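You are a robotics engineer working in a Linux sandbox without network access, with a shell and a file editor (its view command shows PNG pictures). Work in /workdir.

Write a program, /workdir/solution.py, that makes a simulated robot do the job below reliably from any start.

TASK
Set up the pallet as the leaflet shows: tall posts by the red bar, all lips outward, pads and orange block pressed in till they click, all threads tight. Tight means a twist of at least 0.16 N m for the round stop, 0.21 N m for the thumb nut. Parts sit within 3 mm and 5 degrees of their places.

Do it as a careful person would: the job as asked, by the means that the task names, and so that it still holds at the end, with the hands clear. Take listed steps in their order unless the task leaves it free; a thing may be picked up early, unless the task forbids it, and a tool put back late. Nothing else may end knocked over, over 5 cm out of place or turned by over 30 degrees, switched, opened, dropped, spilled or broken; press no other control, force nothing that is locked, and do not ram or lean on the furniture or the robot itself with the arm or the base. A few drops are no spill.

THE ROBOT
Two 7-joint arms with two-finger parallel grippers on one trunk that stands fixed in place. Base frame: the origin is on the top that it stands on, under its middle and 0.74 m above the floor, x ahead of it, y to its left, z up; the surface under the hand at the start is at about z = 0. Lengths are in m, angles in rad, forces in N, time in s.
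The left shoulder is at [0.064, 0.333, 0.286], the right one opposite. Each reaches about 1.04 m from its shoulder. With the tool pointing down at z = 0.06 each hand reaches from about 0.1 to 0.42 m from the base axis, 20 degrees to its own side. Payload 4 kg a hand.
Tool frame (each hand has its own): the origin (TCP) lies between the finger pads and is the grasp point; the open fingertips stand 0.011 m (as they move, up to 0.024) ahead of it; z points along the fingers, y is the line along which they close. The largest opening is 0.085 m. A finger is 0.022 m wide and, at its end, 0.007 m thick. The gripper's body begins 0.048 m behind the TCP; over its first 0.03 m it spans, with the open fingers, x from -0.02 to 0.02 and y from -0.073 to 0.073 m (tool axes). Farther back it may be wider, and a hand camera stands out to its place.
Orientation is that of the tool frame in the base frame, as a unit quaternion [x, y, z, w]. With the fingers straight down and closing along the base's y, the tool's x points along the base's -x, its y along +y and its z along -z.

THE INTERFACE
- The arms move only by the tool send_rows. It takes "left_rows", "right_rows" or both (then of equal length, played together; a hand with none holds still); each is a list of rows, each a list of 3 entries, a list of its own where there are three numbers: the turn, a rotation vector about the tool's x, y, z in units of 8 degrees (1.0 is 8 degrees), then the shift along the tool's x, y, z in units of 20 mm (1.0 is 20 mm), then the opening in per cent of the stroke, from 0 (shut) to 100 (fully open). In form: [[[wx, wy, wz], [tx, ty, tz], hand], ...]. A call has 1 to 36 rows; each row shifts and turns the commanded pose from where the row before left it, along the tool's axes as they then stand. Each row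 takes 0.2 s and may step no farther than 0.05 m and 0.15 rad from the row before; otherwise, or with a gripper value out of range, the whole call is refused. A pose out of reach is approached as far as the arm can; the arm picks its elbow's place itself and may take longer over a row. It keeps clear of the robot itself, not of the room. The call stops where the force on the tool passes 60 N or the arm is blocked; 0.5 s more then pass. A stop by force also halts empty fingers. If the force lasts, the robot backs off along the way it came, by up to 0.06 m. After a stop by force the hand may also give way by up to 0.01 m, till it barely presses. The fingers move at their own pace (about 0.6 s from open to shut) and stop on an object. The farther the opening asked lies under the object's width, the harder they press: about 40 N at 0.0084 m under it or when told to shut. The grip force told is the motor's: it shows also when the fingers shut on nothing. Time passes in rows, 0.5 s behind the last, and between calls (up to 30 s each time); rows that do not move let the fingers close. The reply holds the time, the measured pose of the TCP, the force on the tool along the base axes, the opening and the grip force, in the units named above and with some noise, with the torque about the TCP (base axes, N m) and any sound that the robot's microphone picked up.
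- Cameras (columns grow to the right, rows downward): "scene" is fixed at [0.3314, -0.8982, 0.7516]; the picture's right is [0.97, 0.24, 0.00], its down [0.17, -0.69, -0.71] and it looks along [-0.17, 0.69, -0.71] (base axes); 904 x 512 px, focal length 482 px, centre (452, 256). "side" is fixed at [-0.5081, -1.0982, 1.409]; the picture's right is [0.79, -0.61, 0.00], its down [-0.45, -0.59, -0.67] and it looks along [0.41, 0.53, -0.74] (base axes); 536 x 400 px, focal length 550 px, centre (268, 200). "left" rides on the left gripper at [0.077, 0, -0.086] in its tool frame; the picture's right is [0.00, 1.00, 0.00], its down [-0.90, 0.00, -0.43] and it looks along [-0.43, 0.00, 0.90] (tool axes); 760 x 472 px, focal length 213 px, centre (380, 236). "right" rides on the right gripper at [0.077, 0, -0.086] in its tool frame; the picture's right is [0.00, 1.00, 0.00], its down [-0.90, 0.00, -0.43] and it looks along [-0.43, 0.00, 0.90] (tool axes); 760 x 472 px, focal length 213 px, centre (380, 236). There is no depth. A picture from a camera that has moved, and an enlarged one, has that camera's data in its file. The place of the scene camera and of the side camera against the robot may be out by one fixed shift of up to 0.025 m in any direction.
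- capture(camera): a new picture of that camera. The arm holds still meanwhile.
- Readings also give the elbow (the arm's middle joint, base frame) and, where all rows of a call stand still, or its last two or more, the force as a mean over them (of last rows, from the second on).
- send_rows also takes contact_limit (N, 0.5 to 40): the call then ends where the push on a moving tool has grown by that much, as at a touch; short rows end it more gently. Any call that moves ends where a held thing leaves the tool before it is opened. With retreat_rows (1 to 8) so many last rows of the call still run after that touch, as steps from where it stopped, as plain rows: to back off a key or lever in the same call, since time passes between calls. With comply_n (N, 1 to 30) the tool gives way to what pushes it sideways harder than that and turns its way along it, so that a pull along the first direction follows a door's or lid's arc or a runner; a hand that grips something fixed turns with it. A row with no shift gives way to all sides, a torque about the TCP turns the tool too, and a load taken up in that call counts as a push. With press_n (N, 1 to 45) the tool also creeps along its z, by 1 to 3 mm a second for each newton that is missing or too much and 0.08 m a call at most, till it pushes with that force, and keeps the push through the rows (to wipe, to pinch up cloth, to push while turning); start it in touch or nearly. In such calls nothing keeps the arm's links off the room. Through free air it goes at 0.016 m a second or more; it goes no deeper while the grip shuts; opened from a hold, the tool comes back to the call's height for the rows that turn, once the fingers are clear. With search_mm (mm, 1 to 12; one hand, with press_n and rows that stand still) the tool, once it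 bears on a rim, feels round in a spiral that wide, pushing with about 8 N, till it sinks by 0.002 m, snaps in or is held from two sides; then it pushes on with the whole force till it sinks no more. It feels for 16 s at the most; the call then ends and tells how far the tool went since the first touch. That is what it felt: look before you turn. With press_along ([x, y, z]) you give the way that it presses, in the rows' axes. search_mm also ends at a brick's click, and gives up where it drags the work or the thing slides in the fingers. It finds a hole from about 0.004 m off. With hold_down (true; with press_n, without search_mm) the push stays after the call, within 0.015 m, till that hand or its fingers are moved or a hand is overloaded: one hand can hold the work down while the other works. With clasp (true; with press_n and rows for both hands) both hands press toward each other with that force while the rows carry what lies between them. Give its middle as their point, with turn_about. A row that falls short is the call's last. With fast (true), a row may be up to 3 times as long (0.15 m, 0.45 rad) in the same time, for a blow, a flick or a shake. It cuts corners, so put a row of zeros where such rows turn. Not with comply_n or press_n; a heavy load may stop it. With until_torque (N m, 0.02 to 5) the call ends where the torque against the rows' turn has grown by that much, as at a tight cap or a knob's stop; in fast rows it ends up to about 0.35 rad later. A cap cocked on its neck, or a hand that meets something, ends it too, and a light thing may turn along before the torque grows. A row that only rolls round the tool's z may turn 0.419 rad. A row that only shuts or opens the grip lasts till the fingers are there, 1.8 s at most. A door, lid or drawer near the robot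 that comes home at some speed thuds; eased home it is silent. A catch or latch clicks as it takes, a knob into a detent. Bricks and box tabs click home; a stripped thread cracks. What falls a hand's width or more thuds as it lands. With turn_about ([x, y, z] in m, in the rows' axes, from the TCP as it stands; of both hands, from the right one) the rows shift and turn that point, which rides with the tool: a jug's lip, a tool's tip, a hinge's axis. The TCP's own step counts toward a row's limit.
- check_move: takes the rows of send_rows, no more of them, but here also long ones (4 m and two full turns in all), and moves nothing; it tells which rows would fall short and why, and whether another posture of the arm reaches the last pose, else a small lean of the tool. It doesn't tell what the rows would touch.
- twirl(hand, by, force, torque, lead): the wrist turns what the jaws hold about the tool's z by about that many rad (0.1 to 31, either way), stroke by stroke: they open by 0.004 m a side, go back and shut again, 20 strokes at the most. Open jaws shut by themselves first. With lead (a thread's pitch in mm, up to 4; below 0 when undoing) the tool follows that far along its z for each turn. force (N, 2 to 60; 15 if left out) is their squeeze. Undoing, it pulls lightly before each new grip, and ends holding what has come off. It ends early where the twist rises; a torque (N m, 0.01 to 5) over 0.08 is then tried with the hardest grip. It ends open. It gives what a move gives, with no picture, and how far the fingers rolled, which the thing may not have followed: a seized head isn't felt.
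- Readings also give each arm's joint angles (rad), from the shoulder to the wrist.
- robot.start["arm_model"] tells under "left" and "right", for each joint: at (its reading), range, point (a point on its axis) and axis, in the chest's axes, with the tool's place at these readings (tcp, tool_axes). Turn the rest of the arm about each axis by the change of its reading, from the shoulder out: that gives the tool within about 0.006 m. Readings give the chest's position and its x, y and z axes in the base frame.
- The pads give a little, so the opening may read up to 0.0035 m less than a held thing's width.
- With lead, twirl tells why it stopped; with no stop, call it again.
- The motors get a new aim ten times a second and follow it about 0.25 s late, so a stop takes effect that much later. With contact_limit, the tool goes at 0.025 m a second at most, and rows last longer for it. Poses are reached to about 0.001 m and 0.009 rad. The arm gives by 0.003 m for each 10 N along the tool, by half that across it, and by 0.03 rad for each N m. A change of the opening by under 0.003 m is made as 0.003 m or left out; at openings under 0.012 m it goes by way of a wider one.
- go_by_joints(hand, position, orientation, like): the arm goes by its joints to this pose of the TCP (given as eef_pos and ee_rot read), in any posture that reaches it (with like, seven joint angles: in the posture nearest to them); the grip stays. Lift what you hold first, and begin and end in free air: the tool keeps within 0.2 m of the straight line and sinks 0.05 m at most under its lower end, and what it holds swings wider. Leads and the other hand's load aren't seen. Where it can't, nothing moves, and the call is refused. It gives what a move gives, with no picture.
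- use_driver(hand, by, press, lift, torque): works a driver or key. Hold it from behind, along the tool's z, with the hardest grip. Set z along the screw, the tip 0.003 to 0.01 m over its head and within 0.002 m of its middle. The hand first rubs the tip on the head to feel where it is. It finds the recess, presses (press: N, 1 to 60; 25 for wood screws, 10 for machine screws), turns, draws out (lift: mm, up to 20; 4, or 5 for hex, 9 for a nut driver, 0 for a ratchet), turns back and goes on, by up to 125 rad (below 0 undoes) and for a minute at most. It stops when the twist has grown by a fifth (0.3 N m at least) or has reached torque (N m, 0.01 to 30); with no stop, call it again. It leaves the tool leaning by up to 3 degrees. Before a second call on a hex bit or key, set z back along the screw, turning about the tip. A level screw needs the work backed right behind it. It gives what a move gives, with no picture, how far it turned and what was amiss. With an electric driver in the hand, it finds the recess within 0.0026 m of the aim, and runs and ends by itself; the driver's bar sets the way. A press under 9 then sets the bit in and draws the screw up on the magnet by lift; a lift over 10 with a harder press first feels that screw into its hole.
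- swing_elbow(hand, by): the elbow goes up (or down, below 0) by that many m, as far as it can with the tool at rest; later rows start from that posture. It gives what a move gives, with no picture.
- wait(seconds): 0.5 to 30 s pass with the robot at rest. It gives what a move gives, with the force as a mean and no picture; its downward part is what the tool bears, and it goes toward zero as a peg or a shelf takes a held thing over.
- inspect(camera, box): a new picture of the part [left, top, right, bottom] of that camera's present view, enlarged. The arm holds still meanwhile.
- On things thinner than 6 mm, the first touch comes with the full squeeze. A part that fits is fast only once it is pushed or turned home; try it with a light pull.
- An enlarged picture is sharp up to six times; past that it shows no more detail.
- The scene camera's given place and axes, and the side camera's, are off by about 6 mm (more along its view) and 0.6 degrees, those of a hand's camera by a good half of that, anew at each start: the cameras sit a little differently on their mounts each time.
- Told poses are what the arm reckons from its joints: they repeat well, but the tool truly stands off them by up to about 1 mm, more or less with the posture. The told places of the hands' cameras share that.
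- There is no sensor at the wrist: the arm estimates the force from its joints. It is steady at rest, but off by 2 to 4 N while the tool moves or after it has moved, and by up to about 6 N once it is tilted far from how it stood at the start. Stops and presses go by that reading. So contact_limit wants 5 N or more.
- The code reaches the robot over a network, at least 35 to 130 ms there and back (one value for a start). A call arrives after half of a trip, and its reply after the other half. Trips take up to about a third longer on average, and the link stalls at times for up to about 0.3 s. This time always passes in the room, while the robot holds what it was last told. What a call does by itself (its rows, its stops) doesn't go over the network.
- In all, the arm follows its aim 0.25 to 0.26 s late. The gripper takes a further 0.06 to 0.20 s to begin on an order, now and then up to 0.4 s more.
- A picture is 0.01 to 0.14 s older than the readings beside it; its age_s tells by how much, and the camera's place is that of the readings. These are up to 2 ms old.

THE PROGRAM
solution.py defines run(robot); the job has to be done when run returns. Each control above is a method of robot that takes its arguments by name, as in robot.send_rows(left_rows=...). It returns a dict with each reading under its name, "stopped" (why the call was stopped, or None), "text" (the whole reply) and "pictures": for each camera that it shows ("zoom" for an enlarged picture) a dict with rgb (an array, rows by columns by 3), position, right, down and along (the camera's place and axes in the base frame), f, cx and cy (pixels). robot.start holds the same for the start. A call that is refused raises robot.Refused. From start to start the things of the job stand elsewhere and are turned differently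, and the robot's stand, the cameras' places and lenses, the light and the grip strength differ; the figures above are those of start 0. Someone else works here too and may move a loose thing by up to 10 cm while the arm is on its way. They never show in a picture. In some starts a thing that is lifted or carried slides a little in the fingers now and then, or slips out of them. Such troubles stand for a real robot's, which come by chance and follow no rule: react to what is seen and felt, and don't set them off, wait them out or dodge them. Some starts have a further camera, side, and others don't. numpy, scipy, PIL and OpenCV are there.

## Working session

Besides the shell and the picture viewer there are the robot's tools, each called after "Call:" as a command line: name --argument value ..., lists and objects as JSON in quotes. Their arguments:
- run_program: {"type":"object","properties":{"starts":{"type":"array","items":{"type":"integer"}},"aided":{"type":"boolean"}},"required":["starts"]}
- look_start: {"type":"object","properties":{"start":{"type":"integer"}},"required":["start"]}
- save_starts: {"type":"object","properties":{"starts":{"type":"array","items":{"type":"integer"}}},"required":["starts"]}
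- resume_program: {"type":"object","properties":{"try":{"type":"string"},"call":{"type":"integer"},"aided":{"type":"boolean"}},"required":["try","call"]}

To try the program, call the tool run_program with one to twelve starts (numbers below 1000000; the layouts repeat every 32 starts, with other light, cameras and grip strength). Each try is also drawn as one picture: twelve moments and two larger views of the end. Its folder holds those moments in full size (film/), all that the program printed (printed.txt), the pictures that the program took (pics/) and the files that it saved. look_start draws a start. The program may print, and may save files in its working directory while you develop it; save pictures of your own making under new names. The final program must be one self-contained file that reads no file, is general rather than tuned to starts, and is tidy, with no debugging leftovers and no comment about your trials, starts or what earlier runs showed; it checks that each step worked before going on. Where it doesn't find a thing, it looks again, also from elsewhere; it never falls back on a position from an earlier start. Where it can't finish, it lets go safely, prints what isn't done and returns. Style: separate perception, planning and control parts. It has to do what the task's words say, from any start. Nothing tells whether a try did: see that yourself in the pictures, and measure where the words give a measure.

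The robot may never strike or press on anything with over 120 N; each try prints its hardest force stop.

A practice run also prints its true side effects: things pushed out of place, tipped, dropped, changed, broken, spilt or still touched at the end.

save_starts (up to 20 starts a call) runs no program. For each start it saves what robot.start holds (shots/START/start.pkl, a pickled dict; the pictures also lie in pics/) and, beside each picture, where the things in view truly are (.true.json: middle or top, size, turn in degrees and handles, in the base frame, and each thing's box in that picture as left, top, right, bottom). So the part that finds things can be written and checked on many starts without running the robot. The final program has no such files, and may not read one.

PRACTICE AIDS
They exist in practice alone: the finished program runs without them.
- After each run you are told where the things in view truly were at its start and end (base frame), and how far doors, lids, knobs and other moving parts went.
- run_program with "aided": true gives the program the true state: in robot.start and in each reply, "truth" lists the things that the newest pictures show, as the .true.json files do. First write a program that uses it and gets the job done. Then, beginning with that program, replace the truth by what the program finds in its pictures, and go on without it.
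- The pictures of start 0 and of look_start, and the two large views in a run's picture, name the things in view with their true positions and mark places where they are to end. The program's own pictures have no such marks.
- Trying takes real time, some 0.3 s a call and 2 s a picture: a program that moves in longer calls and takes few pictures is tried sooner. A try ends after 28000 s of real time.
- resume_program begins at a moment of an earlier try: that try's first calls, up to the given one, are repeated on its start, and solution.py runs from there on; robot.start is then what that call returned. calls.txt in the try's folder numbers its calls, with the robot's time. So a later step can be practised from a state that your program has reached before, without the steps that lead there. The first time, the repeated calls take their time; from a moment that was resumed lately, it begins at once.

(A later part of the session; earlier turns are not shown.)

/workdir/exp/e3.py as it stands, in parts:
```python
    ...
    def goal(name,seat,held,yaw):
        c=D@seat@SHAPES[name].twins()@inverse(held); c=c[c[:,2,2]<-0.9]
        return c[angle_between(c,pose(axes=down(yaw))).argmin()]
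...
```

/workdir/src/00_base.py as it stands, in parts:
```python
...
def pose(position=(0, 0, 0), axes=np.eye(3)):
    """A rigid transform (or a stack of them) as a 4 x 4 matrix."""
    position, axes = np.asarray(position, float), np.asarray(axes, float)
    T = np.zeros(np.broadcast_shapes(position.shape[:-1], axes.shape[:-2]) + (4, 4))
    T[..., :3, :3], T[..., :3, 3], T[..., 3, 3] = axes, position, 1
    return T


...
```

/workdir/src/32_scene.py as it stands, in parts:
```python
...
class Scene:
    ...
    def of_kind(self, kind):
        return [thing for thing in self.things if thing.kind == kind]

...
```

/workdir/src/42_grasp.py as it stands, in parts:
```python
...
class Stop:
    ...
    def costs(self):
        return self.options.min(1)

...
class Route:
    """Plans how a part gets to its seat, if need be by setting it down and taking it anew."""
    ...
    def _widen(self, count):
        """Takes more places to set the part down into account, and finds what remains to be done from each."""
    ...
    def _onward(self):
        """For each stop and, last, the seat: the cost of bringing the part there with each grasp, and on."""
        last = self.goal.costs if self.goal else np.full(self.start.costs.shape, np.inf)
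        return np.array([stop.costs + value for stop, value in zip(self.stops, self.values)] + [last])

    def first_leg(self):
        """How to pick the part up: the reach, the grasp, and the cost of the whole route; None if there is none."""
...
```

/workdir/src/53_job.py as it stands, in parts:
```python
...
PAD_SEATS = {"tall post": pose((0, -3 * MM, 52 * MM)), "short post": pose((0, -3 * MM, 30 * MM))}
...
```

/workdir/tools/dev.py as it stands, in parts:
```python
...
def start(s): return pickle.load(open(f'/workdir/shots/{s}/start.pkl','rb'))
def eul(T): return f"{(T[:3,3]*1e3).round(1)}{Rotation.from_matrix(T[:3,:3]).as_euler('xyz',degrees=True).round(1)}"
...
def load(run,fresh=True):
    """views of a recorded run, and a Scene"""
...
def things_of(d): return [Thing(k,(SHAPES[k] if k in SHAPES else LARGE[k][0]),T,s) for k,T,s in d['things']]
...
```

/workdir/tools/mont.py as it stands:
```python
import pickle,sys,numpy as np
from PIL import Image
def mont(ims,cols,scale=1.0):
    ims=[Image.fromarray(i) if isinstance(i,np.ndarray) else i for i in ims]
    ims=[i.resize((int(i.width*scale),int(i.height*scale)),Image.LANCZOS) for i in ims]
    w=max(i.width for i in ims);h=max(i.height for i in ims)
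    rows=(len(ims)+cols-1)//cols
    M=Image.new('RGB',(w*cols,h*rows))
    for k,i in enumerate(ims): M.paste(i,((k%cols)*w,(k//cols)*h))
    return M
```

```bash
cd /workdir && cat src/52_handle.py src/32_scene.py
```

```text
HARDEST = 60


@dataclass
class Load:
    """A part in a hand; grasp holds the tool's pose in the part's frame as it was last seen."""
    arm: Arm
    thing: Thing
    grasp: Grasps

    @property
    def width(self):
        return self.grasp.widths[0] * MM

    @property
    def pose(self):
        return self.arm.tool @ inverse(self.grasp.poses[0])

    def tool_for(self, T):
        return T @ self.grasp.poses[0]


class Handler:
    """The hands' skills: each checks that it worked, and raises Trouble if it did not."""

    def __init__(self, driver, lookout):
        self.driver, self.lookout, self.scene = driver, lookout, driver.scene
        self.load = None

    def pick(self, thing, reach, grasp):
        driver, arm, width, planned = self.driver, reach.arm, grasp.widths[0] * MM, thing.pose
        driver.take_turn(arm)
        driver.grip(arm, width + SLACK_MM * MM)
        driver.travel(arm, reach.drawn_back)
        self.lookout.confirm(arm, thing)
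        away, turned = thing.shape.difference(thing.pose, planned)
        if away > 3 * MM or turned > 0.12:
            raise Trouble(f"the {thing.kind} has shifted")
        tool = thing.pose @ inverse(planned) @ reach.tool
        driver.glide(arm, tool @ pose(-0.035 * Z), 0.05)
        stopped = driver.glide(arm, tool, 0.025, contact_limit=9)
        log("descent", stopped, (twist_between(tool, arm.tool) * 1e3).round(1), arm.force)
        if np.linalg.norm((tool - arm.tool)[:3, 3]) > 2.5 * MM:
            self._withdraw(arm)
            self.lookout.lose(thing)
        if not stopped:
            driver.aim(arm, tool)
        held = inverse(thing.pose) @ arm.tool
        driver.grip(arm, 0)
        log("gripped", thing.kind, round(arm.gap * 1e3, 1), arm.force, LAST[0][arm.side + "_finger_force"])
        self.load = Load(arm, thing, replace(grasp, poses=held[None]))
        if abs(arm.gap + MM - width) > 3.5 * MM:
            self.let_go()
            self.lookout.lose(thing)
        thing.base = None
        driver.glide(arm, shifted(arm.tool, 0.016 * Z), 0.03)
        self._still_held(driver.glide(arm, shifted(tool, RISE * Z)))
        self._look_at_load()

    def _withdraw(self, arm):
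        self.driver.glide(arm, arm.tool @ pose(-BACK_OFF * Z), 0.06)

    def let_go(self):
        load, self.load = self.load, None
        load.thing.pose = load.pose
        self.driver.grip(load.arm, load.arm.gap + 0.5 * SLACK_MM * MM)
        self.driver.grip(load.arm, load.width + SLACK_MM * MM)
        self._withdraw(load.arm)

    def _still_held(self, stopped=None):
        load = self.load
        load.thing.pose = load.pose
        if stopped:
            log("stopped", stopped, load.arm.gap)
            self.driver.settle()
        if load.arm.gap < 2 * MM:
            self.load = None
            self.lookout.lose(load.thing)
        if abs(load.arm.gap + MM - load.width) > 5 * MM:
            self.dump()

    def dump(self):
        """Lowers a part that is held in an unknown way till it touches the bench, and leaves it there."""
        load, self.load = self.load, None
        driver, arm, thing = self.driver, load.arm, load.thing
        hanging = rod((0, 0, 0), (0, 0, 0.02 + 1.6 * thing.shape.radius), 0.7 * thing.shape.radius, 1).skin(0.01)
        posture = plan_dump(self.scene, arm, thing)
        try:
            driver.glide(arm, shifted(arm.tool, max(DUMP_HEIGHT - arm.tool[2, 3], 0) * Z))
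            if posture is not None:
                driver.travel(arm, posture, np.concatenate([hand_skin(round(arm.gap / MM), 0.012), hanging]), [thing])
                driver.glide(arm, shifted(arm.tool, (0.032 - arm.tool[2, 3]) * Z), 0.012, contact_limit=5)
        finally:
            log("dumped at", eul(arm.tool))
            driver.grip(arm, 0.06)
            thing.pose = pose(arm.tool[:3, 3])
            self._withdraw(arm)
            self.lookout.lose(thing)

    def _look_at_load(self, *also):
        """Finds how the part now sits in the fingers; gives the picture, which also takes in the given points."""
        load, thing = self.load, self.load.thing
        self.driver.settle()
        self._still_held()
        view = self.driver.picture(load.arm, np.concatenate([thing.corners, *also]))
        T, score = in_hand(thing, load.arm.tool, view, self.scene)
        log("in hand", round(score, 2), view.number, (twist_between(inverse(load.arm.tool) @ thing.pose @ pose(axes=(inverse(thing.pose) @ load.arm.tool)[:3, :3]), inverse(load.arm.tool) @ T @ pose(axes=(inverse(thing.pose) @ load.arm.tool)[:3, :3])) * 1e3).round(1), round(load.arm.gap * 1e3, 1))
        if score < 0.45:
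            self.dump()
        thing.pose = T
        load.grasp = replace(load.grasp, poses=(inverse(T) @ load.arm.tool)[None])
        return view

    def _carry(self, posture):
        load = self.load
        part = apply(inverse(load.grasp.poses[0]), load.thing.shape.solids.skin(0.008))
        try:
            self.driver.travel(load.arm, posture, np.concatenate([hand_skin(int(load.grasp.widths[0]), 0.012), part]), [load.thing])
        finally:
            self._still_held()

    def _bring(self, reach):
        """Carries the part to over where the reach sets it; gives that pose, or None if it has slid meanwhile."""
        load = self.load
        before = load.grasp.poses[0]
        self._carry(reach.raised)
        self._look_at_load()
        away, turned = load.thing.shape.difference(inverse(before), inverse(load.grasp.poses[0]))
        return reach.tool @ inverse(before) if away < 1.5 * MM and turned < 0.08 else None

    def put_down(self, reach):
        """Sets the part on the bench; tells whether it did."""
        driver, arm, thing = self.driver, reach.arm, self.load.thing
        T = self._bring(reach)
        if T is None:
            return False
        tool = self.load.tool_for(T)
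        driver.glide(arm, shifted(tool, 0.012 * Z))
        self._still_held(driver.glide(arm, tool, 0.012, contact_limit=6))
        log("put", (twist_between(tool, arm.tool) * 1e3).round(1), arm.force)
        self.let_go()
        thing.pose = shifted(thing.pose, -thing.corners[:, 2].min() * Z)
        self.lookout.confirm(arm, thing)
        return True

    def insert(self, reach, base, seat):
        """Puts the part into its seat on the base and lets go; tells whether it did."""
        driver, arm, load, thing = self.driver, reach.arm, self.load, self.load.thing
        kind, before = KINDS[thing.kind], base.pose
        T = self._bring(reach)
        if T is None:
            return False
        seat = thing.shape.twin_near(seat, inverse(before) @ T)
        around = apply(seat, ring(0.075, 0, 8)) * (1, 1, 0) - (base.pose[2, 3] - DECK_TOP) * Z
        goal = self.lookout.locate(base, driver.picture(arm, apply(base.pose, around))) @ seat
        for attempt in range(3):
            hover = (kind.entry + 5) * MM * Z
            self._still_held(driver.glide(arm, shifted(load.tool_for(goal), hover), 0.06))
            view = self._look_at_load(apply(base.pose, around))
            goal = self.lookout.locate(base, view) @ seat
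            driver.aim(arm, shifted(load.tool_for(goal), hover - 2.5 * MM * Z))
            driver.heard = ""
            if self._lower(goal, kind):
                self.let_go()
                return True
        self._still_held(driver.glide(arm, shifted(arm.tool, 0.04 * Z)))
        raise Trouble(f"the {thing.kind} does not go in")

    def _lower(self, goal, kind):
        """Presses the part down, feeling for the hole if need be; tells whether it went in."""
        driver, arm, load = self.driver, self.load.arm, self.load
        bias = float(np.clip(arm.force[2], -4, 6))

        def press(force, **options):
            for _ in range(6):
                z = arm.tool[2, 3]
                stopped = driver.press(arm, force + bias, **options)
                self._still_held(stopped)
                log("press", force, options, "off", ((load.pose - goal)[:3, 3] * 1e3).round(1), arm.force, driver.heard, stopped)
                if z - arm.tool[2, 3] < 0.5 * MM or arm.force[2] > 0.8 * force + bias or options:
                    break
            return (load.pose - goal)[2, 3] < (kind.sunk + 1) * MM

        if not (press(7) or press(9, search_mm=4)):
            return False
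        for force in (20, 30) if kind.clicks else ():
            if not driver.heard:
                press(force)
        return True

    def push_home(self, thing):
        """Presses a part in with the shut fingers."""
        driver, reach = self.driver, plan_push(self.scene, thing)
        if reach is None:
            raise Trouble(f"the {thing.kind} cannot be pressed")
        arm = reach.arm
        driver.take_turn(arm)
        driver.grip(arm, 0)
        driver.travel(arm, reach.raised)
        driver.glide(arm, shifted(reach.tool, 0.008 * Z), 0.06)
        for force in (8, 22, 35):
            if not driver.heard:
                driver.press(arm, force, 10)
                log("push", force, ((arm.tool - reach.tool)[:3, 3] * 1e3).round(1), arm.force, driver.heard)
        self._withdraw(arm)

    def height_over(self, arm, thing, base, seat):
        """How far a part stands over its seat, if it is on it at all; the scene follows."""
        around = apply(base.pose @ seat, ring(0.075, 0, 8)) * (1, 1, 0) + DECK_TOP * Z
        view = self.driver.picture(arm, np.concatenate([around, thing.corners]))
        goal = self.lookout.locate(base, view) @ seat
        T, score = on_seat(thing, goal, view, self.scene)
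        log("on seat", thing.kind, round(score, 2), view.number, (twist_between(goal, T) * 1e3).round(1))
        if score < 0.5:
            self.lookout.lose(thing)
        height = (T - goal)[2, 3]
        thing.pose = base.pose @ shifted(seat, max(height, 0) * Z)
        return height, goal

    def screw(self, thing, base, seat):
        """Turns a part down its stud till it is tight; gives the arm that did."""
        driver, kind = self.driver, KINDS[thing.kind]
        plan = plan_turning(self.scene, thing, base.pose @ seat)
        if plan is None:
            raise Trouble(f"the {thing.kind} cannot be turned")
        arm, posture, tool, stroke = plan
        grip = inverse(base.pose @ seat) @ tool
        driver.take_turn(arm)
        driver.grip(arm, (kind.pinches[0][1] + 16) * MM)
        driver.travel(arm, posture)
        height, goal = self.height_over(arm, thing, base, seat)
        tool, proof = goal @ grip, kind.tight + 0.09
        driver.glide(arm, shifted(tool, 0.04 * Z))
        driver.glide(arm, tool, 0.025, contact_limit=9)
        driver.aim(arm, tool)

        def bears(torque, force, angle, longest):
            """Turns by up to that angle; tells whether the twist then rose to the torque."""
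            by = min(stroke, longest)
            for _ in range(int(angle / by) + 1):
                stopped = driver.twirl(arm, by=by, force=force, torque=torque, lead=kind.pitch)
                log("twirl", str(stopped)[:26], torque, force, ((arm.tool - tool)[:3, 3] * 1e3).round(1), round(angle_between(arm.tool, tool), 2), round(arm.gap * 1e3, 1), driver.heard)
                if arm.gap < 0.01:
                    break
                driver.glide(arm, tool, 0.05)
                if "rose to the torque" in str(stopped):
                    return True
            return False

        bears(proof, 18, 2 * np.pi * max(height, 0) / (kind.pitch * MM), np.inf)
        tight = bears(proof, HARDEST, 5 * np.pi, 1.3)
        if tight:
            bears(2 * proof, HARDEST, 2, 1.1)
        self._withdraw(arm)
        if not tight:
            raise Trouble(f"the {thing.kind} does not get tight")
        return arm


def ground_grid(low, high, cell, z=0.0):
    xs, ys = (np.arange(a, b, cell) for a, b in zip(low, high))
    return np.stack(np.broadcast_arrays(xs[:, None], ys[None], z), -1)


def find_bench(views):
    """The bench's frame: its green top gives the place, and the beige walls on two sides the way round."""
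    cell, grid = 0.01, ground_grid((-1.5, -1.5), (1.501, 1.501), 0.01)
    points = grid.reshape(-1, 3)
    green = np.max([np.where(view.sees(points), view.shade("bench", view.project(points)[0]), -1)
                    for view in views], 0).reshape(grid.shape[:2])
    evidence = np.where(green < 0, 0, 1.15 * green - 0.15).astype(np.float32)
    found = []
    for yaw in np.radians(np.arange(-90, 90, 1.5)):
        turned = cv2.warpAffine(evidence, cv2.getRotationMatrix2D((150, 150), -np.degrees(yaw), 1), evidence.shape)
        sums = cv2.blur(turned, tuple(int(round(2 * half / cell)) | 1 for half in BENCH[::-1]))
        best = np.unravel_index(sums.argmax(), sums.shape)
        found.append((sums[best], turn(Z, yaw) @ pose(grid[best])))
    bench = max(found, key=lambda item: item[0])[1]

    around = ground_grid(-BENCH - 0.3, BENCH + 0.3, 0.03).reshape(-1, 3)
    beyond = np.abs(around[:, :2]) - BENCH
    around = around[(beyond.max(1) > 0.07) & (beyond.min(1) < 0)]
    walled = np.where((around[:, :2] > BENCH).any(1), 1, -1)
    around = apply(bench, around)
    votes = 0
    for view in views:
        greenness, warmth, _ = view.sample(view.tint(), view.project(around)[0]).T
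        votes += (view.sees(around) * (greenness < -0.1) * walled * np.clip(warmth - 0.07, -0.1, 0.1)).sum()
    return bench if votes > 0 else bench @ turn(Z, np.pi)


@dataclass(eq=False)
class Thing:
    """Something on the bench; base is what it has been mounted on."""
    kind: str
    shape: Shape
    pose: np.ndarray
    score: float = 1.0
    base: "Thing" = None

    @property
    def middle(self):
        return apply(self.pose, self.shape.middle[None])[0]

    @property
    def solids(self):
        return self.shape.solids.moved(self.pose)

    @property
    def bulk(self):
        return self.shape.bulk.moved(self.pose)

    @property
    def corners(self):
        return apply(self.pose, self.shape.corners)


class Scene:
    """All that is known about the room.

    doubt is how far the bench may be off, and unexplored the height that unknown things may reach up to.
    """

    def __init__(self, arms):
        self.arms, self.trunk = arms, trunk_solids([arm.kinematics.shoulder for arm in arms])
        self.forget()

    def forget(self):
        self.things, self.bench, self.doubt, self.unexplored = [], np.eye(4), 0.035, 0.27

    def of_kind(self, kind):
        return [thing for thing in self.things if thing.kind == kind]

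    @property
    def deck(self):
        return self.of_kind("deck")[0]

    def move(self, thing, T):
        """Gives a thing a new pose, and takes along what is mounted on it."""
        for other in self.things:
            if other.base is thing:
                self.move(other, T @ inverse(thing.pose) @ other.pose)
        thing.pose = T

    def missing(self):
        return [name for name, kind in KINDS.items() for _ in range(kind.count - len(self.of_kind(name)))]

    def bulk(self, *without):
        return joined(thing.bulk for thing in self.things if thing not in without)

    def screens(self, *without):
        """What the things surely hide from view."""
        return joined(thing.solids for thing in self.things if thing not in without).grown(-MM)

    def coloured(self, colour):
        return joined(thing.solids for thing in self.things if thing.shape.colour == colour)

    def robot(self):
        """The robot as it now stands in the way of the cameras."""
        return self.trunk + joined(arm.links() + hand(max(arm.gap - 3 * MM, 0)).moved(arm.tool) for arm in self.arms)

    def space(self, arm, *without, parked=False):
        top = box((*-BENCH - 0.03, -0.1), (*BENCH + 0.03, self.unexplored), 1)
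        others = joined((other.parked() if parked else other).bulk() for other in self.arms if other is not arm)
        standing = ROOM.grown(self.doubt).moved(self.bench) + self.trunk + others + self.bulk(*without)
        return Space(arm, self.bench, top.moved(self.bench), standing)

    def around(self, place, radius, cell=0.005):
        ground = self.ground(cell, 0.01)
        return ground[np.linalg.norm((ground - place)[:, :2], axis=1) < radius]

    def ground(self, cell, border=0.0):
        """Places on the bench that the arms can get at."""
        cells = apply(self.bench, ground_grid(border - BENCH, BENCH - border, cell).reshape(-1, 3))
        reach = np.min([np.linalg.norm((cells - arm.kinematics.shoulder)[:, :2], axis=1) for arm in self.arms], 0)
        return cells[(reach < 0.8) & (self.trunk.distance(cells) > 0)]
```

```bash
cd /workdir && sed -n 55,127p src/11_parts.py; sed -n 1,30p src/40_space.py; cat src/21_body.py
```

```text
def tray_shape(length, width, height):
    edges = [loft(rectangle(length, width, 0, corner=8), rectangle(length, width, height, corner=8))]
    return Shape("slate", box((-length / 2, -width / 2, 0), (length / 2, width / 2, height)), edges, 3,
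                 folds=4 if length == width else 2)


def leaflet_shape():
    """A card that leans back along y over its flat foot."""
    lean = pose((0, -95, 1), rot(X * np.radians(62)))
    edges = [loft(*[apply(lean, rectangle(420, 298, z, (0, 149))) for z in (-1, 1)])]
    card = box((-210, 0, -3), (210, 298, 1)).moved(pose(lean[:3, 3] * MM, lean[:3, :3]))
    return Shape("cream", card + box((-210, -96, -2), (210, 96, 2)), edges, 6, unseen=box((-130, -5, 0), (130, 75, 160)))


# The bench's top, and what stands about it: x points to its back, y along it to the wall.
BENCH = np.array([0.425, 0.65])
BENCH_TOP = Shape("bench", box((-425, -650, -30), (425, 650, 0)), [loft(*[rectangle(850, 1300, z) for z in (-30, 0)])], 12)
BINS = box((248, -530, 310), (430, -390, 416)) + box((248, 390, 310), (430, 530, 416))
ROOM = (box((410, -1500, -100), (900, 1500, 1500)) + box((-1500, 670, -100), (900, 1200, 1500)) + BINS
        + box((-425, -1500, -100), (425, -720, 150)) + box((150, -1500, 0), (425, -720, 700)))

DECK, DECK_TOP = deck_shape(), 26 * MM
# The deck's top, and the holes, label and screws on it.
DECK_FACE = box((-147, -82, -0.1), (65, 82, 0)) + rod((65, 0, -0.1), (65, 0, 0), 82)
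DECK_MARKS = joined(box((x - a, y - b, -1), (x + a, y + b, 0)) for x, y, a, b in [
    (-68, 56, 10, 10), (-68, -56, 10, 10), (52, 56, 10, 10), (52, -56, 10, 10), (-8, 0, 12, 5), (-8, -68, 20, 8),
    (-130, 70, 4, 4), (-130, -70, 4, 4), (-70, 0, 4, 4), (55, 0, 4, 4)]) + DECK.bulk[2:5]
# The large things: their shape, the height of its origin, and the heights at which to look for it.
LARGE = {"leaflet": (leaflet_shape(), 0, (0.001, 0.05, 0.1, 0.15, 0.2, 0.25)), "deck": (DECK, DECK_TOP, (0.025,)),
         "pad board": (tray_shape(210, 180, 14), 0, (0.013,)), "post holder": (tray_shape(170, 170, 18), 0, (0.017,))}
FLOORS = np.array([0, 6, 14, 18, 26]) * MM
LOBES = turn(Z, np.pi / 8)[:3, :3]


@dataclass(eq=False)
class Kind:
    """A sort of part. Lengths are in mm."""
    shape: Shape
    count: int
    pinches: list       # where fingers can press: closing axis, width, middle, half breadth, half height, cost
    rests: list         # how it can be set down: which way is then up, and how shaky that is
    top: tuple          # the middle of the face that is up when it is mounted
    entry: float        # how far above its seat it meets its hole or stud
    sunk: float         # how far above its seat it may stay under a light push
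    fussy: float = 1.0  # how much a leaning hand is to be shunned when it is put in
    clicks: bool = False
    pitch: float = 0.0
    tight: float = 0.0  # the least twist that its thread has to bear, in N m


def post_kind(height):
    middle = height / 2
    return Kind(post_shape(height), 2, [(X, 34, middle * Z, 19, middle, 0), (Y, 38, middle * Z, 17, middle, 1)],
                [(Z, 1.2), (X, 0), (-X, 0), (Y, 0), (-Y, 0)], (0, -6, height), entry=12, sunk=2)


KINDS = {
    "block": Kind(block_shape(), 1, [(Y, 24, 6 * Z, 18, 5, 0), (X, 40, 6 * Z, 10, 5, 0.3)],
                  [(Z, 1), (X, 1.5), (-Z, 0)], (0, 0, 12), entry=8, sunk=4, fussy=4, clicks=True),
    "bar": Kind(bar_shape(), 1, [(X, 24, 0 * Y, 45, 10, 0), (Z, 20, 0 * Y, 45, 12, 0),
                                 (X, 24, 34 * Y, 12, 10, 1.2), (Z, 20, 34 * Y, 12, 12, 1.2)],
                [(Z, 0), (X, 0), (Y, 2)], (0, 0, 10), entry=32, sunk=2, fussy=2),
    "nut": Kind(nut_shape(), 2, [(LOBES @ X, 26, 10.5 * Z, 5, 6.5, 0)], [(Z, 0), (LOBES @ X, 1)], (0, 0, 17),
                entry=12, sunk=9, fussy=2, pitch=1.0, tight=0.21),
    "stop": Kind(stop_shape(), 1, [(X, 35, 29 * Z, 0, 28, 0)], [(Z, 0.5), (X, 1)], (0, 0, 60),
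                 entry=16, sunk=13, pitch=1.25, tight=0.16),
    "tall post": post_kind(52),
    "short post": post_kind(30),
    "pad": Kind(pad_shape(), 4, [(X, 18, 4.5 * Z, 0, 4.5, 0)], [(Z, 1), (X, 0.5)], (0, 0, 10),
                entry=8, sunk=5, fussy=6, clicks=True),
}
SHAPES = {name: kind.shape for name, kind in KINDS.items()}


# =============================================================================
# Planning
# =============================================================================

SWIVELS = (0, 0.35, -0.35, 0.7, -0.7, 1.05, -1.05)
BALLS = np.array([(link, share, radius) for link, radius, shares in ((0, 0.06, np.linspace(0.42, 1, 6)),
                                                                     (1, 0.053, np.linspace(0.15, 1, 7)),
                                                                     (2, 0.048, (0.15, 0.3))) for share in shares])


class Space:
    """Where one arm can go among the obstacles."""

    def __init__(self, arm, bench, floor, standing):
        self.arm, self.kinematics, self.bench = arm, arm.kinematics, bench
        self.standing, self.obstacles = standing, floor + standing

    def hand_room(self, tools, points, floor=True):
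        """For each tool pose, how far the points that ride with the tool keep from the obstacles."""
        obstacles = self.obstacles if floor else self.standing
        rooms = [obstacles.distance(apply(tools[k:k + 400].astype(np.float32), points.astype(np.float32)), 0.03).min(1)
                 for k in range(0, len(tools), 400)]
        return np.concatenate(rooms) if rooms else np.zeros(0)

    def arm_room(self, q):
        """For each posture, how far the links keep from the obstacles, and the hand from the upper arm."""
        joints, tool = self.kinematics.joints(q)
        chain = np.concatenate([joints[:, [1, 3, 5]], tool[:, None, :3, 3]], 1)


STROKE = 0.085
PARKED = np.array([0, -0.2, 0, 1.5, 0, 0.6])
CAMERA = pose((0.0768, 0, -0.0862), frame((-0.4305, 0, 0.9026), (-0.9026, 0, -0.4305)))


def fingertip(gap):
    """How far the fingertips stand ahead of the TCP."""
    return np.sqrt(0.0575 ** 2 - (gap / 2 - 0.0057) ** 2) - 0.033


def fingers(gap):
    g, tip = gap / 2 / MM, fingertip(gap) / MM
    knuckle = (0, 61, -62 - 0.6 * g)
    one = (box((-11, g, tip - 38), (11, g + 7.5, tip)) + box((-9, g + 7, tip - 45), (9, g + 13.5, tip - 6))
           + beam((0, g + 11, tip - 22), (0, g + 26, tip - 54), X, 13, 6)
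           + beam((0, g + 25.5, tip - 45), knuckle, X, 14, 8)
           + beam((0, g + 7.5, tip - 39), (0, 13.2, -77.5), X, 19.5, 6))
    return one + one.moved(turn(Z, np.pi))


PALM = box((-13, -25, -62), (13, 25, -49)) + box((-18, -42, -100), (18, 42, -62))
WRIST = (rod((0, 0, -225), (0, 0, -100), 39) + box((-55, -20, -121), (-30, 20, -81))
         + beam((35, 0, -122), (70, 0, -106), Y, 6, 6) + beam((67, 0, -105), (95, 0, -92), Y, 17, 12)
         + box((30, -46, -165), (83, 46, -140)))


def hand(gap):
    return fingers(gap) + PALM + WRIST


@functools.cache
def hand_skin(gap_mm, spacing, shut_mm=None):
    """Points over the hand, closer together on the fingers; with shut_mm also over the way that they close."""
    parts = fingers(gap_mm * MM)
    points = [parts[[0, 1, 5, 6]].skin(spacing), (parts[[2, 3, 4, 7, 8, 9]] + (PALM + WRIST).grown(3 * MM)).skin(2.2 * spacing)]
    if shut_mm:
        points.append(fingers(shut_mm * MM)[[0, 5]].skin(spacing))
    return np.concatenate(points)


@dataclass(eq=False)
class Arm:
    """The state of one arm, as last read."""
    side: str
    kinematics: Kinematics
    q: np.ndarray = None
    tool: np.ndarray = None
    gap: float = STROKE
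    force: np.ndarray = None

    def parked(self):
        """The arm as it stands when it keeps out of the way."""
        q = np.append(PARKED, self.q[6])
        return replace(self, q=q, tool=self.kinematics.forward(q[None])[0])

    def links(self):
        (_, shoulder, _, elbow, _, wrist, _), tool = (stack[0] for stack in self.kinematics.joints(self.q[None]))
        return (rod(shoulder, elbow, 0.055, 1) + rod(elbow, wrist, 0.05, 1)
                + rod(wrist, apply(tool, -0.22 * Z[None])[0], 0.048, 1))

    def bulk(self):
        """The arm as an obstacle."""
        joints = self.kinematics.joints(self.q[None])[0][0, [3, 5]]
        return (self.links() + joined(rod(joint - 0.055 * Z, joint + 0.055 * Z, 0.06, 1) for joint in joints)
                + box((-55, -76, -225), (98, 76, 25)).moved(self.tool))


def trunk_solids(shoulders):
    """What stands fixed: the camera mast between the arms, and each arm's foot."""
    solids = (rod((0, 0, 0), (0, 0, 100), 44) + box((-112, -30, 88), (80, 30, 128))
              + rod((0, 0, 120), (-168, 0, 745), 20) + box((-190, -90, 740), (-65, 90, 915)))
    for shoulder in shoulders:
        foot = rod((0, 0, 0), (0, 0, 290), 49) + box((-62, -28, 0), (0, 28, 125))
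        solids += foot.moved(pose(shoulder * (1, 1, 0)))
    return solids
```

```bash
cd /workdir && export PYTHONPATH=$PYTHONPATH:tools OMP_NUM_THREADS=1 && cat > /tmp/p1.py <<'EOF'
from dev import *
for run in ('022_start34','022_start40'):
    views,sc,d=load(run,False); sc.things=things_of(d); sc.bench=d['bench']; sc.unexplored=0; sc.doubt=0.01
    print(run)
    for t in sc.things: print('  ',t.kind,eul(t.pose))
    pads=sc.of_kind('pad'); loose=[p for p in pads if p.pose[2,3]<0.04]
    posts=[p for k in PAD_SEATS for p in sc.of_kind(k) if min(np.linalg.norm((p.pose@PAD_SEATS[k]-q.pose)[:3,3]) for q in pads)>0.005]
    print(loose[0].pose, posts[0].kind)
    r=Route(sc,loose[0],posts[0].pose@PAD_SEATS[posts[0].kind])
    print('start',np.isfinite(r.start.costs).sum(1),r.start.costs.min(1),'goal',np.isfinite(r.goal.costs).sum(1),r.goal.costs.min(1))
    r._widen(12)
    print(len(r.stops),r.values.round(1))
    for a in range(2):
        for g in np.flatnonzero(np.isfinite(r.goal.costs[a]))[::2]: print(a,'goal grasp',eul(r.grasps.poses[g]),r.grasps.widths[g],r.goal.costs[a,g].round(1),r.grasps.costs[g].round(1))
EOF
python3 /tmp/p1.py
```

```text
022_start34
   leaflet [565.7 245.6   0. ][ -0.    0.  -83.5]
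   deck [284.6 205.1  26. ][  0.    0.  -81.6]
   pad board [ 290.2 -104.3    0. ][-0.  -0.  90.1]
   post holder [309.3 484.4   0. ][ 0.  -0.   4.2]
   tall post [330.1 280.6  26. ][  0.    0.  -81.6]
   tall post [219.3 264.2  26. ][ 0.   0.  98.4]
   nut [293.5 335.9  46. ][  0.    0.  -81.6]
   bar [265.9 331.7  36. ][  0.    0.  -81.6]
   block [283.5 213.   26. ][  0.    0.  -81.6]
   nut [238.2 327.6  46. ][  0.    0.  -81.6]
   pad [327.1 280.2  78. ][  0.    0.  -81.6]
   short post [347.7 161.9  26. ][  0.    0.  -81.6]
   pad [344.7 161.5  56. ][  0.    0.  -81.6]
   stop [301.1  94.3  26. ][  0.    0.  -81.6]
   short post [236.9 145.5  26. ][ 0.   0.  98.4]
   pad [222.2 264.6  78. ][ 0.   0.  98.4]
   pad [167.  -35.9  10. ][-180.   -0.   88.]
[[ 0.035  0.999 -0.     0.167]
 [ 0.999 -0.035  0.    -0.036]
 [ 0.    -0.    -1.     0.01 ]
 [ 0.     0.     0.     1.   ]] short post
start [20 20] [0.    0.051] goal [ 8 12] [1.259 0.72 ]
108 [ 6.1 15.8 19.8 19.8 15.3 19.8 16.  19.8 16.5  6.6 15.8 16.6 19.8 15.3 15.3 15.5 19.8 19.8  6.1 19.8 15.3 15.3 16.3 19.8 19.8 16.7 19.8  6.1 15.3 15.3 15.3 19.8 19.8
 19.8 15.3 15.3  6.1 19.8 20.2 16.9 15.5 15.5 17.2 18.2 16.   6.8 15.3 18.2 20.  19.9 15.3 18.5 20.  20.   6.6 15.3 17.2 15.8 15.3 17.7 19.8 19.8 19.8  6.5 19.8 19.8
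 17.4 18.4 18.9 15.4 15.3 15.3  6.3 15.3 20.  20.  18.5 15.3 19.9 20.  18.3  6.6 15.4 15.3 20.  15.8 15.4 19.9 20.  19.9  6.1 16.  19.8 19.8 18.  19.8 16.5 15.3 15.3
  6.1 17.1 16.  15.3 19.8 19.8 19.8 16.  19.8]
0 goal grasp [ 0.   4.  27.4][180.   0.  90.] 18 1.3 0.3
0 goal grasp [ 0.   4.  26.4][180.   0.  90.] 18 1.8 0.2
0 goal grasp [ 0.  -4.  27.4][180.   0.  90.] 18 1.3 0.3
0 goal grasp [ 0.  -4.  26.4][180.   0.  90.] 18 1.8 0.2
1 goal grasp [ 0.   4.  27.4][180.   0.  90.] 18 0.7 0.3
1 goal grasp [ 0.   4.  26.4][180.   0.  90.] 18 1.3 0.2
1 goal grasp [ 0.  -4.  27.4][180.   0.  90.] 18 0.7 0.3
1 goal grasp [ 0.  -4.  26.4][180.   0.  90.] 18 1.3 0.2
1 goal grasp [ 0.  -1.4 28.9][180. -15.  90.] 18 1.9 0.8
1 goal grasp [ 0.  -5.  29.2][180. -30.  90.] 18 3.9 1.1
022_start40
   leaflet [600.   71.2  -0. ][ -0.    0.  -84.7]
   deck [242.4 100.   26. ][  0.    0.  -76.3]
   pad board [ 285.4 -220.     0. ][ 0.  -0.  89.5]
   post holder [290.1 389.2   0. ][ 0.   0.  -0.1]
   bar [212.  224.3  36. ][  0.    0.  -76.3]
   pad [277.7 178.6  78. ][  0.    0.  -76.3]
   tall post [280.6 179.4  26. ][  0.    0.  -76.3]
   stop [269.   -8.8  26. ][  0.    0.  -76.3]
   nut [184.8 217.7  46. ][  0.    0.  -76.3]
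   nut [239.2 231.   46. ][  0.    0.  -76.3]
   tall post [171.8 152.8  26. ][  0.    0.  103.7]
   pad [174.7 153.5  78. ][  0.    0.  103.7]
   short post [309.1  62.8  26. ][  0.    0.  -76.3]
   short post [200.3  36.2  26. ][  0.    0.  103.7]
   pad [306.2  62.1  56. ][  0.    0.  -76.3]
   pad [ 164.8 -327.3   10. ][-180.    -0.   108.1]
   block [240.5 107.8  26. ][  0.    0.  -76.3]
[[-0.31   0.951 -0.     0.165]
 [ 0.951  0.31  -0.    -0.327]
 [ 0.    -0.    -1.     0.01 ]
 [ 0.     0.     0.     1.   ]] short post
start [5 2] [0.263 1.113] goal [11 11] [0.72 0.72]
108 [ 6.1 19.8 15.3 15.3 16.6 19.8 17.5 15.3 19.8  6.1 15.7 16.4 19.8 15.3 15.3 15.8 19.8 19.8  6.1 19.8 19.8 15.3 18.4 19.8 19.8 15.3 15.6  6.3 15.3 20.  20.  20.2 16.
 20.  20.  18.3  6.3 15.3 18.3 20.  20.  15.3 20.  20.  20.   6.1 19.8 19.8 19.8 19.8 19.8 19.8 15.3 15.3  6.1 15.3 15.3 15.3 19.8 19.8 19.8 15.3 15.3  6.1 15.6 17.3
 15.3 15.8 19.8 19.8 19.8 19.8  6.1 19.8 15.9 18.3 15.5 15.3 20.6 19.8 19.9  6.1 19.8 16.7 15.3 16.7 19.8 15.9 15.5 16.7  6.2 20.  20.  19.9 19.9 18.7 16.3 15.3 17.2
  6.1 15.3 19.8 19.8 16.2 19.8 17.5 19.8 16.9]
0 goal grasp [ 0.   4.  27.4][180.   0.  90.] 18 0.7 0.3
0 goal grasp [ 0.   4.  26.4][180.   0.  90.] 18 1.3 0.2
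0 goal grasp [ 0.  -4.  27.4][180.   0.  90.] 18 0.7 0.3
0 goal grasp [ 0.  -4.  26.4][180.   0.  90.] 18 1.3 0.2
0 goal grasp [ 0.  -1.4 28.9][180. -15.  90.] 18 1.9 0.8
0 goal grasp [ 0.  -5.  29.2][180. -30.  90.] 18 4.8 1.1
1 goal grasp [ 0.   4.  27.4][180.   0.  90.] 18 0.7 0.3
1 goal grasp [ 0.   4.  26.4][180.   0.  90.] 18 1.3 0.2
1 goal grasp [ 0.  -4.  27.4][180.   0.  90.] 18 0.7 0.3
1 goal grasp [ 0.  -4.  26.4][180.   0.  90.] 18 1.3 0.2
1 goal grasp [ 0.  -1.4 28.9][180. -15.  90.] 18 1.9 0.8
1 goal grasp [ 0.  -5.  29.2][180. -30.  90.] 18 4.8 1.1
```

```bash
cd /workdir && export PYTHONPATH=$PYTHONPATH:tools OMP_NUM_THREADS=1 && cat > /tmp/p1.py <<'EOF'
from dev import *
for run in ('022_start34','022_start40'):
    views,sc,d=load(run,False); sc.things=things_of(d); sc.bench=d['bench']; sc.unexplored=0; sc.doubt=0.01
    print(run)
    pads=sc.of_kind('pad'); loose=[p for p in pads if p.pose[2,3]<0.04]
    posts=[p for k in PAD_SEATS for p in sc.of_kind(k) if min(np.linalg.norm((p.pose@PAD_SEATS[k]-q.pose)[:3,3]) for q in pads)>0.005]
    r=Route(sc,loose[0],posts[0].pose@PAD_SEATS[posts[0].kind])
    for a in range(2):
        for g in np.flatnonzero(np.isfinite(r.start.costs[a]))[::2]: print(a,'start grasp',eul(r.grasps.poses[g]),r.grasps.widths[g],r.start.costs[a,g].round(1),r.grasps.costs[g].round(1))
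    print(r.first_leg())
    r=Route(sc,loose[0],posts[0].pose@PAD_SEATS[posts[0].kind])
    r._widen(12)
    totals = r._onward() + r.start.costs + r.grasps.costs
    print(np.sort(totals.ravel())[:20])
EOF
python3 /tmp/p1.py; python3 tools/lg.py '022_start34' 1400 1500 -a; python3 tools/lg.py '021_start2' -a | grep -n pad | head -40
```

```text
022_start34
0 start grasp [  0.  -13.6 -13.7][-0. 60. 90.] 18 4.1 0.3
0 start grasp [  0.   -9.1 -17.4][  0. -45. -90.] 18 1.4 0.5
0 start grasp [  0.   -4.  -18.5][  0. -30. -90.] 18 0.6 0.4
0 start grasp [  0.   -3.  -18.4][  0. -15. -90.] 18 0.3 0.4
0 start grasp [  0.   -0.  -17.4][  0.   0. -90.] 18 0.0 0.2
0 start grasp [  0.   -0.  -16.4][  0.   0. -90.] 18 0.0 0.1
0 start grasp [  0.   -4.  -17.4][  0.   0. -90.] 18 0.0 0.2
0 start grasp [  0.   -4.  -16.4][  0.   0. -90.] 18 0.0 0.1
0 start grasp [  0.    4.  -17.4][  0.   0. -90.] 18 0.0 0.2
0 start grasp [  0.    4.  -16.4][  0.   0. -90.] 18 0.0 0.1
1 start grasp [  0.  -13.6 -13.7][-0. 60. 90.] 18 5.6 0.3
1 start grasp [  0.   -9.1 -17.4][  0. -45. -90.] 18 1.1 0.5
1 start grasp [  0.   -4.  -18.5][  0. -30. -90.] 18 0.6 0.4
1 start grasp [  0.   -3.  -18.4][  0. -15. -90.] 18 0.3 0.4
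1 start grasp [  0.   -0.  -17.4][  0.   0. -90.] 18 0.1 0.2
1 start grasp [  0.   -0.  -16.4][  0.   0. -90.] 18 0.1 0.1
1 start grasp [  0.   -4.  -17.4][  0.   0. -90.] 18 0.1 0.2
1 start grasp [  0.   -4.  -16.4][  0.   0. -90.] 18 0.1 0.1
1 start grasp [  0.    4.  -17.4][  0.   0. -90.] 18 0.1 0.2
1 start grasp [  0.    4.  -16.4][  0.   0. -90.] 18 0.1 0.1
None
[22.576 22.576 22.576 22.576 22.885 22.893 22.95  23.104 23.314 23.332 23.59  23.83  23.929 23.979 24.431 24.484 24.705 24.721 24.721 24.721]
022_start40
0 start grasp [  0.   -9.1 -17.4][  0. -45. -90.] 18 1.7 0.5
0 start grasp [  0.   -4.  -18.5][  0. -30. -90.] 18 0.6 0.4
0 start grasp [  0.   -3.  -18.4][  0. -15. -90.] 18 0.3 0.4
1 start grasp [  0.   -9.1 -17.4][  0. -45. -90.] 18 1.1 0.5
None
[inf inf inf inf inf inf inf inf inf inf inf inf inf inf inf inf inf inf inf inf]
## 022_start34
1412 confirm pad 0.93 161 [1.4 -1.4 -0.1 -0.4 1.4 0.6]
1415 descent None [0.3 0.9 -0.1 2.2 -2.4 -6.3] [0.3 -0.5 -0.4]
1418 gripped pad 17.2 [-0.67 -0.75 -0.68] 29.8
1421 firm 0.8 0.9 slid 0.79 [0.9 0.3 1.1]
1421 in hand 0.8 162 [-0.9 1. -0.1 0.9 9.3 0.1] 17.2
1429 in hand 0.83 163 [0.1 -1.4 0. -0.6 5.8 0.1] 17.2
1429 locate deck 0.95 164 [-0.5 1.2 -0. 0.1 -0. 2.3]
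1429 locate post 0.88 [-0.3 0.2 -0. 0.3 -1.4 9.6]
1432 firm 0.8 0.3 slid 0.8 [-0. 0.1 0.2]
1432 in hand 0.8 165 [-0.3 -0.1 -0. 0.1 5. 0.] 17.2
1432 locate deck 0.93 165 [0.1 -0.2 0. -0.1 0.1 0.5]
1432 locate post 0.9 [0. 0.3 -0. 0.2 -0.4 1.2]
1436 press 7 {} off [0.4 0.1 0.8] [0.1 -1.35 3.7] None
1438 press 7 {} off [0.4 0.1 0.9] [0.12 -1.55 6.45] None
1440 press 20 {} off [0.2 0.5 -0.2] [-1.07 -5.73 17.66] snap None
1446 locate deck 0.94 166 [-0.1 0.1 0. 0. 0. -0.]
1446 locate post 0.87 [0.3 -0.1 -0.1 0.6 -0.2 -0.3]
1446 on seat pad 0.93 166 [-0.1 0. 0. 0.5 -0.4 -1832.6]
1446 ===== pad
1446 plan left direct cost 1.1 grasp [0. 4. 27.4][180. 0. -90.] 0.3 pick 0.0
1464 confirm pad 0.93 168 [-0.5 0.2 -0.1 0.2 -1.6 0.9]
1467 descent None [-0.4 -0.6 0.4 0.5 -4. -7.6] [-1. 0.2 0.2]
1470 gripped pad 16.9 [-0.52 -0.42 0.16] 29.2
1473 in hand 0.85 169 [-1. -0. -0.1 -0.1 3.9 -0.1] 16.9
1478 in hand 0.83 170 [-0.5 -0.5 -0. -0.3 2.4 0.1] 16.9
1478 locate deck 0.87 171 [1.3 -1.4 0.2 0. -0.6 -3.]
1478 locate post 0.88 [0.2 0.1 -0. 0.7 0.2 3.]
1481 in hand 0.86 172 [0.3 -0.3 0. -0.2 -0.7 -0.] 17.7
1481 locate deck 0.89 172 [0. 0. 0.3 0. -0.8 0.]
1481 locate post 0.82 [0.1 0.1 -0. 0.3 0. 1.6]
1485 press 7 {} off [0.1 -0.3 1.5] [-0.2 0.23 4.72] None
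1487 press 7 {} off [0.4 -0.3 1.5] [-0.47 0.65 8.07] None
1489 press 20 {} off [0.4 0. 0.4] [-3.31 2.07 19.51] snap None
1495 locate deck 0.88 173 [-0.2 -0.1 0.2 0.1 -0.6 -0.3]
1495 locate post 0.84 [-0.3 -0.4 -0. 0.3 0.1 4.]
1495 on seat pad 0.89 173 [-0. -0. 0. 0.2 -0.2 -1832.3]
1495 ===== pad
1495 TROUBLE pad no way to take the pad
1495 TROUBLE pad no way to take the pad
1495 TROUBLE pad no way to take the pad
1495 TROUBLE pad no way to take the pad
1495 TROUBLE pad no way to take the pad
1495 TROUBLE pad no way to take the pad
1495 TROUBLE pad no way to take the pad
1495 TROUBLE pad no way to take the pad
1495 TROUBLE pad no way to take the pad
1495 TROUBLE pad no way to take the pad
1495 TROUBLE pad no way to take the pad
1495 TROUBLE pad no way to take the pad
1495 TROUBLE pad no way to take the pad
1495 TROUBLE pad no way to take the pad
1495 TROUBLE pad no way to take the pad
1495 TROUBLE pad no way to take the pad
6:140 large pad board 0.84 [289.2 -105.2 -0.][0. -0. 90.]
18:242 found pad 0.96 [178.6 18.3 8.][0. 0. 94.6] [41, 55, 60, 72]
19:242 found pad 0.91 [118.2 -91.8 8.][0. 0. 100.7] [42, 61, 73]
20:242 found pad 0.94 [124.9 -141.4 8.][0. -0. 92.4] [43, 62, 70]
21:242 found pad 0.85 [167.4 -34.3 12.3][-180. -0. 83.] [44, 56, 63, 74]
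```

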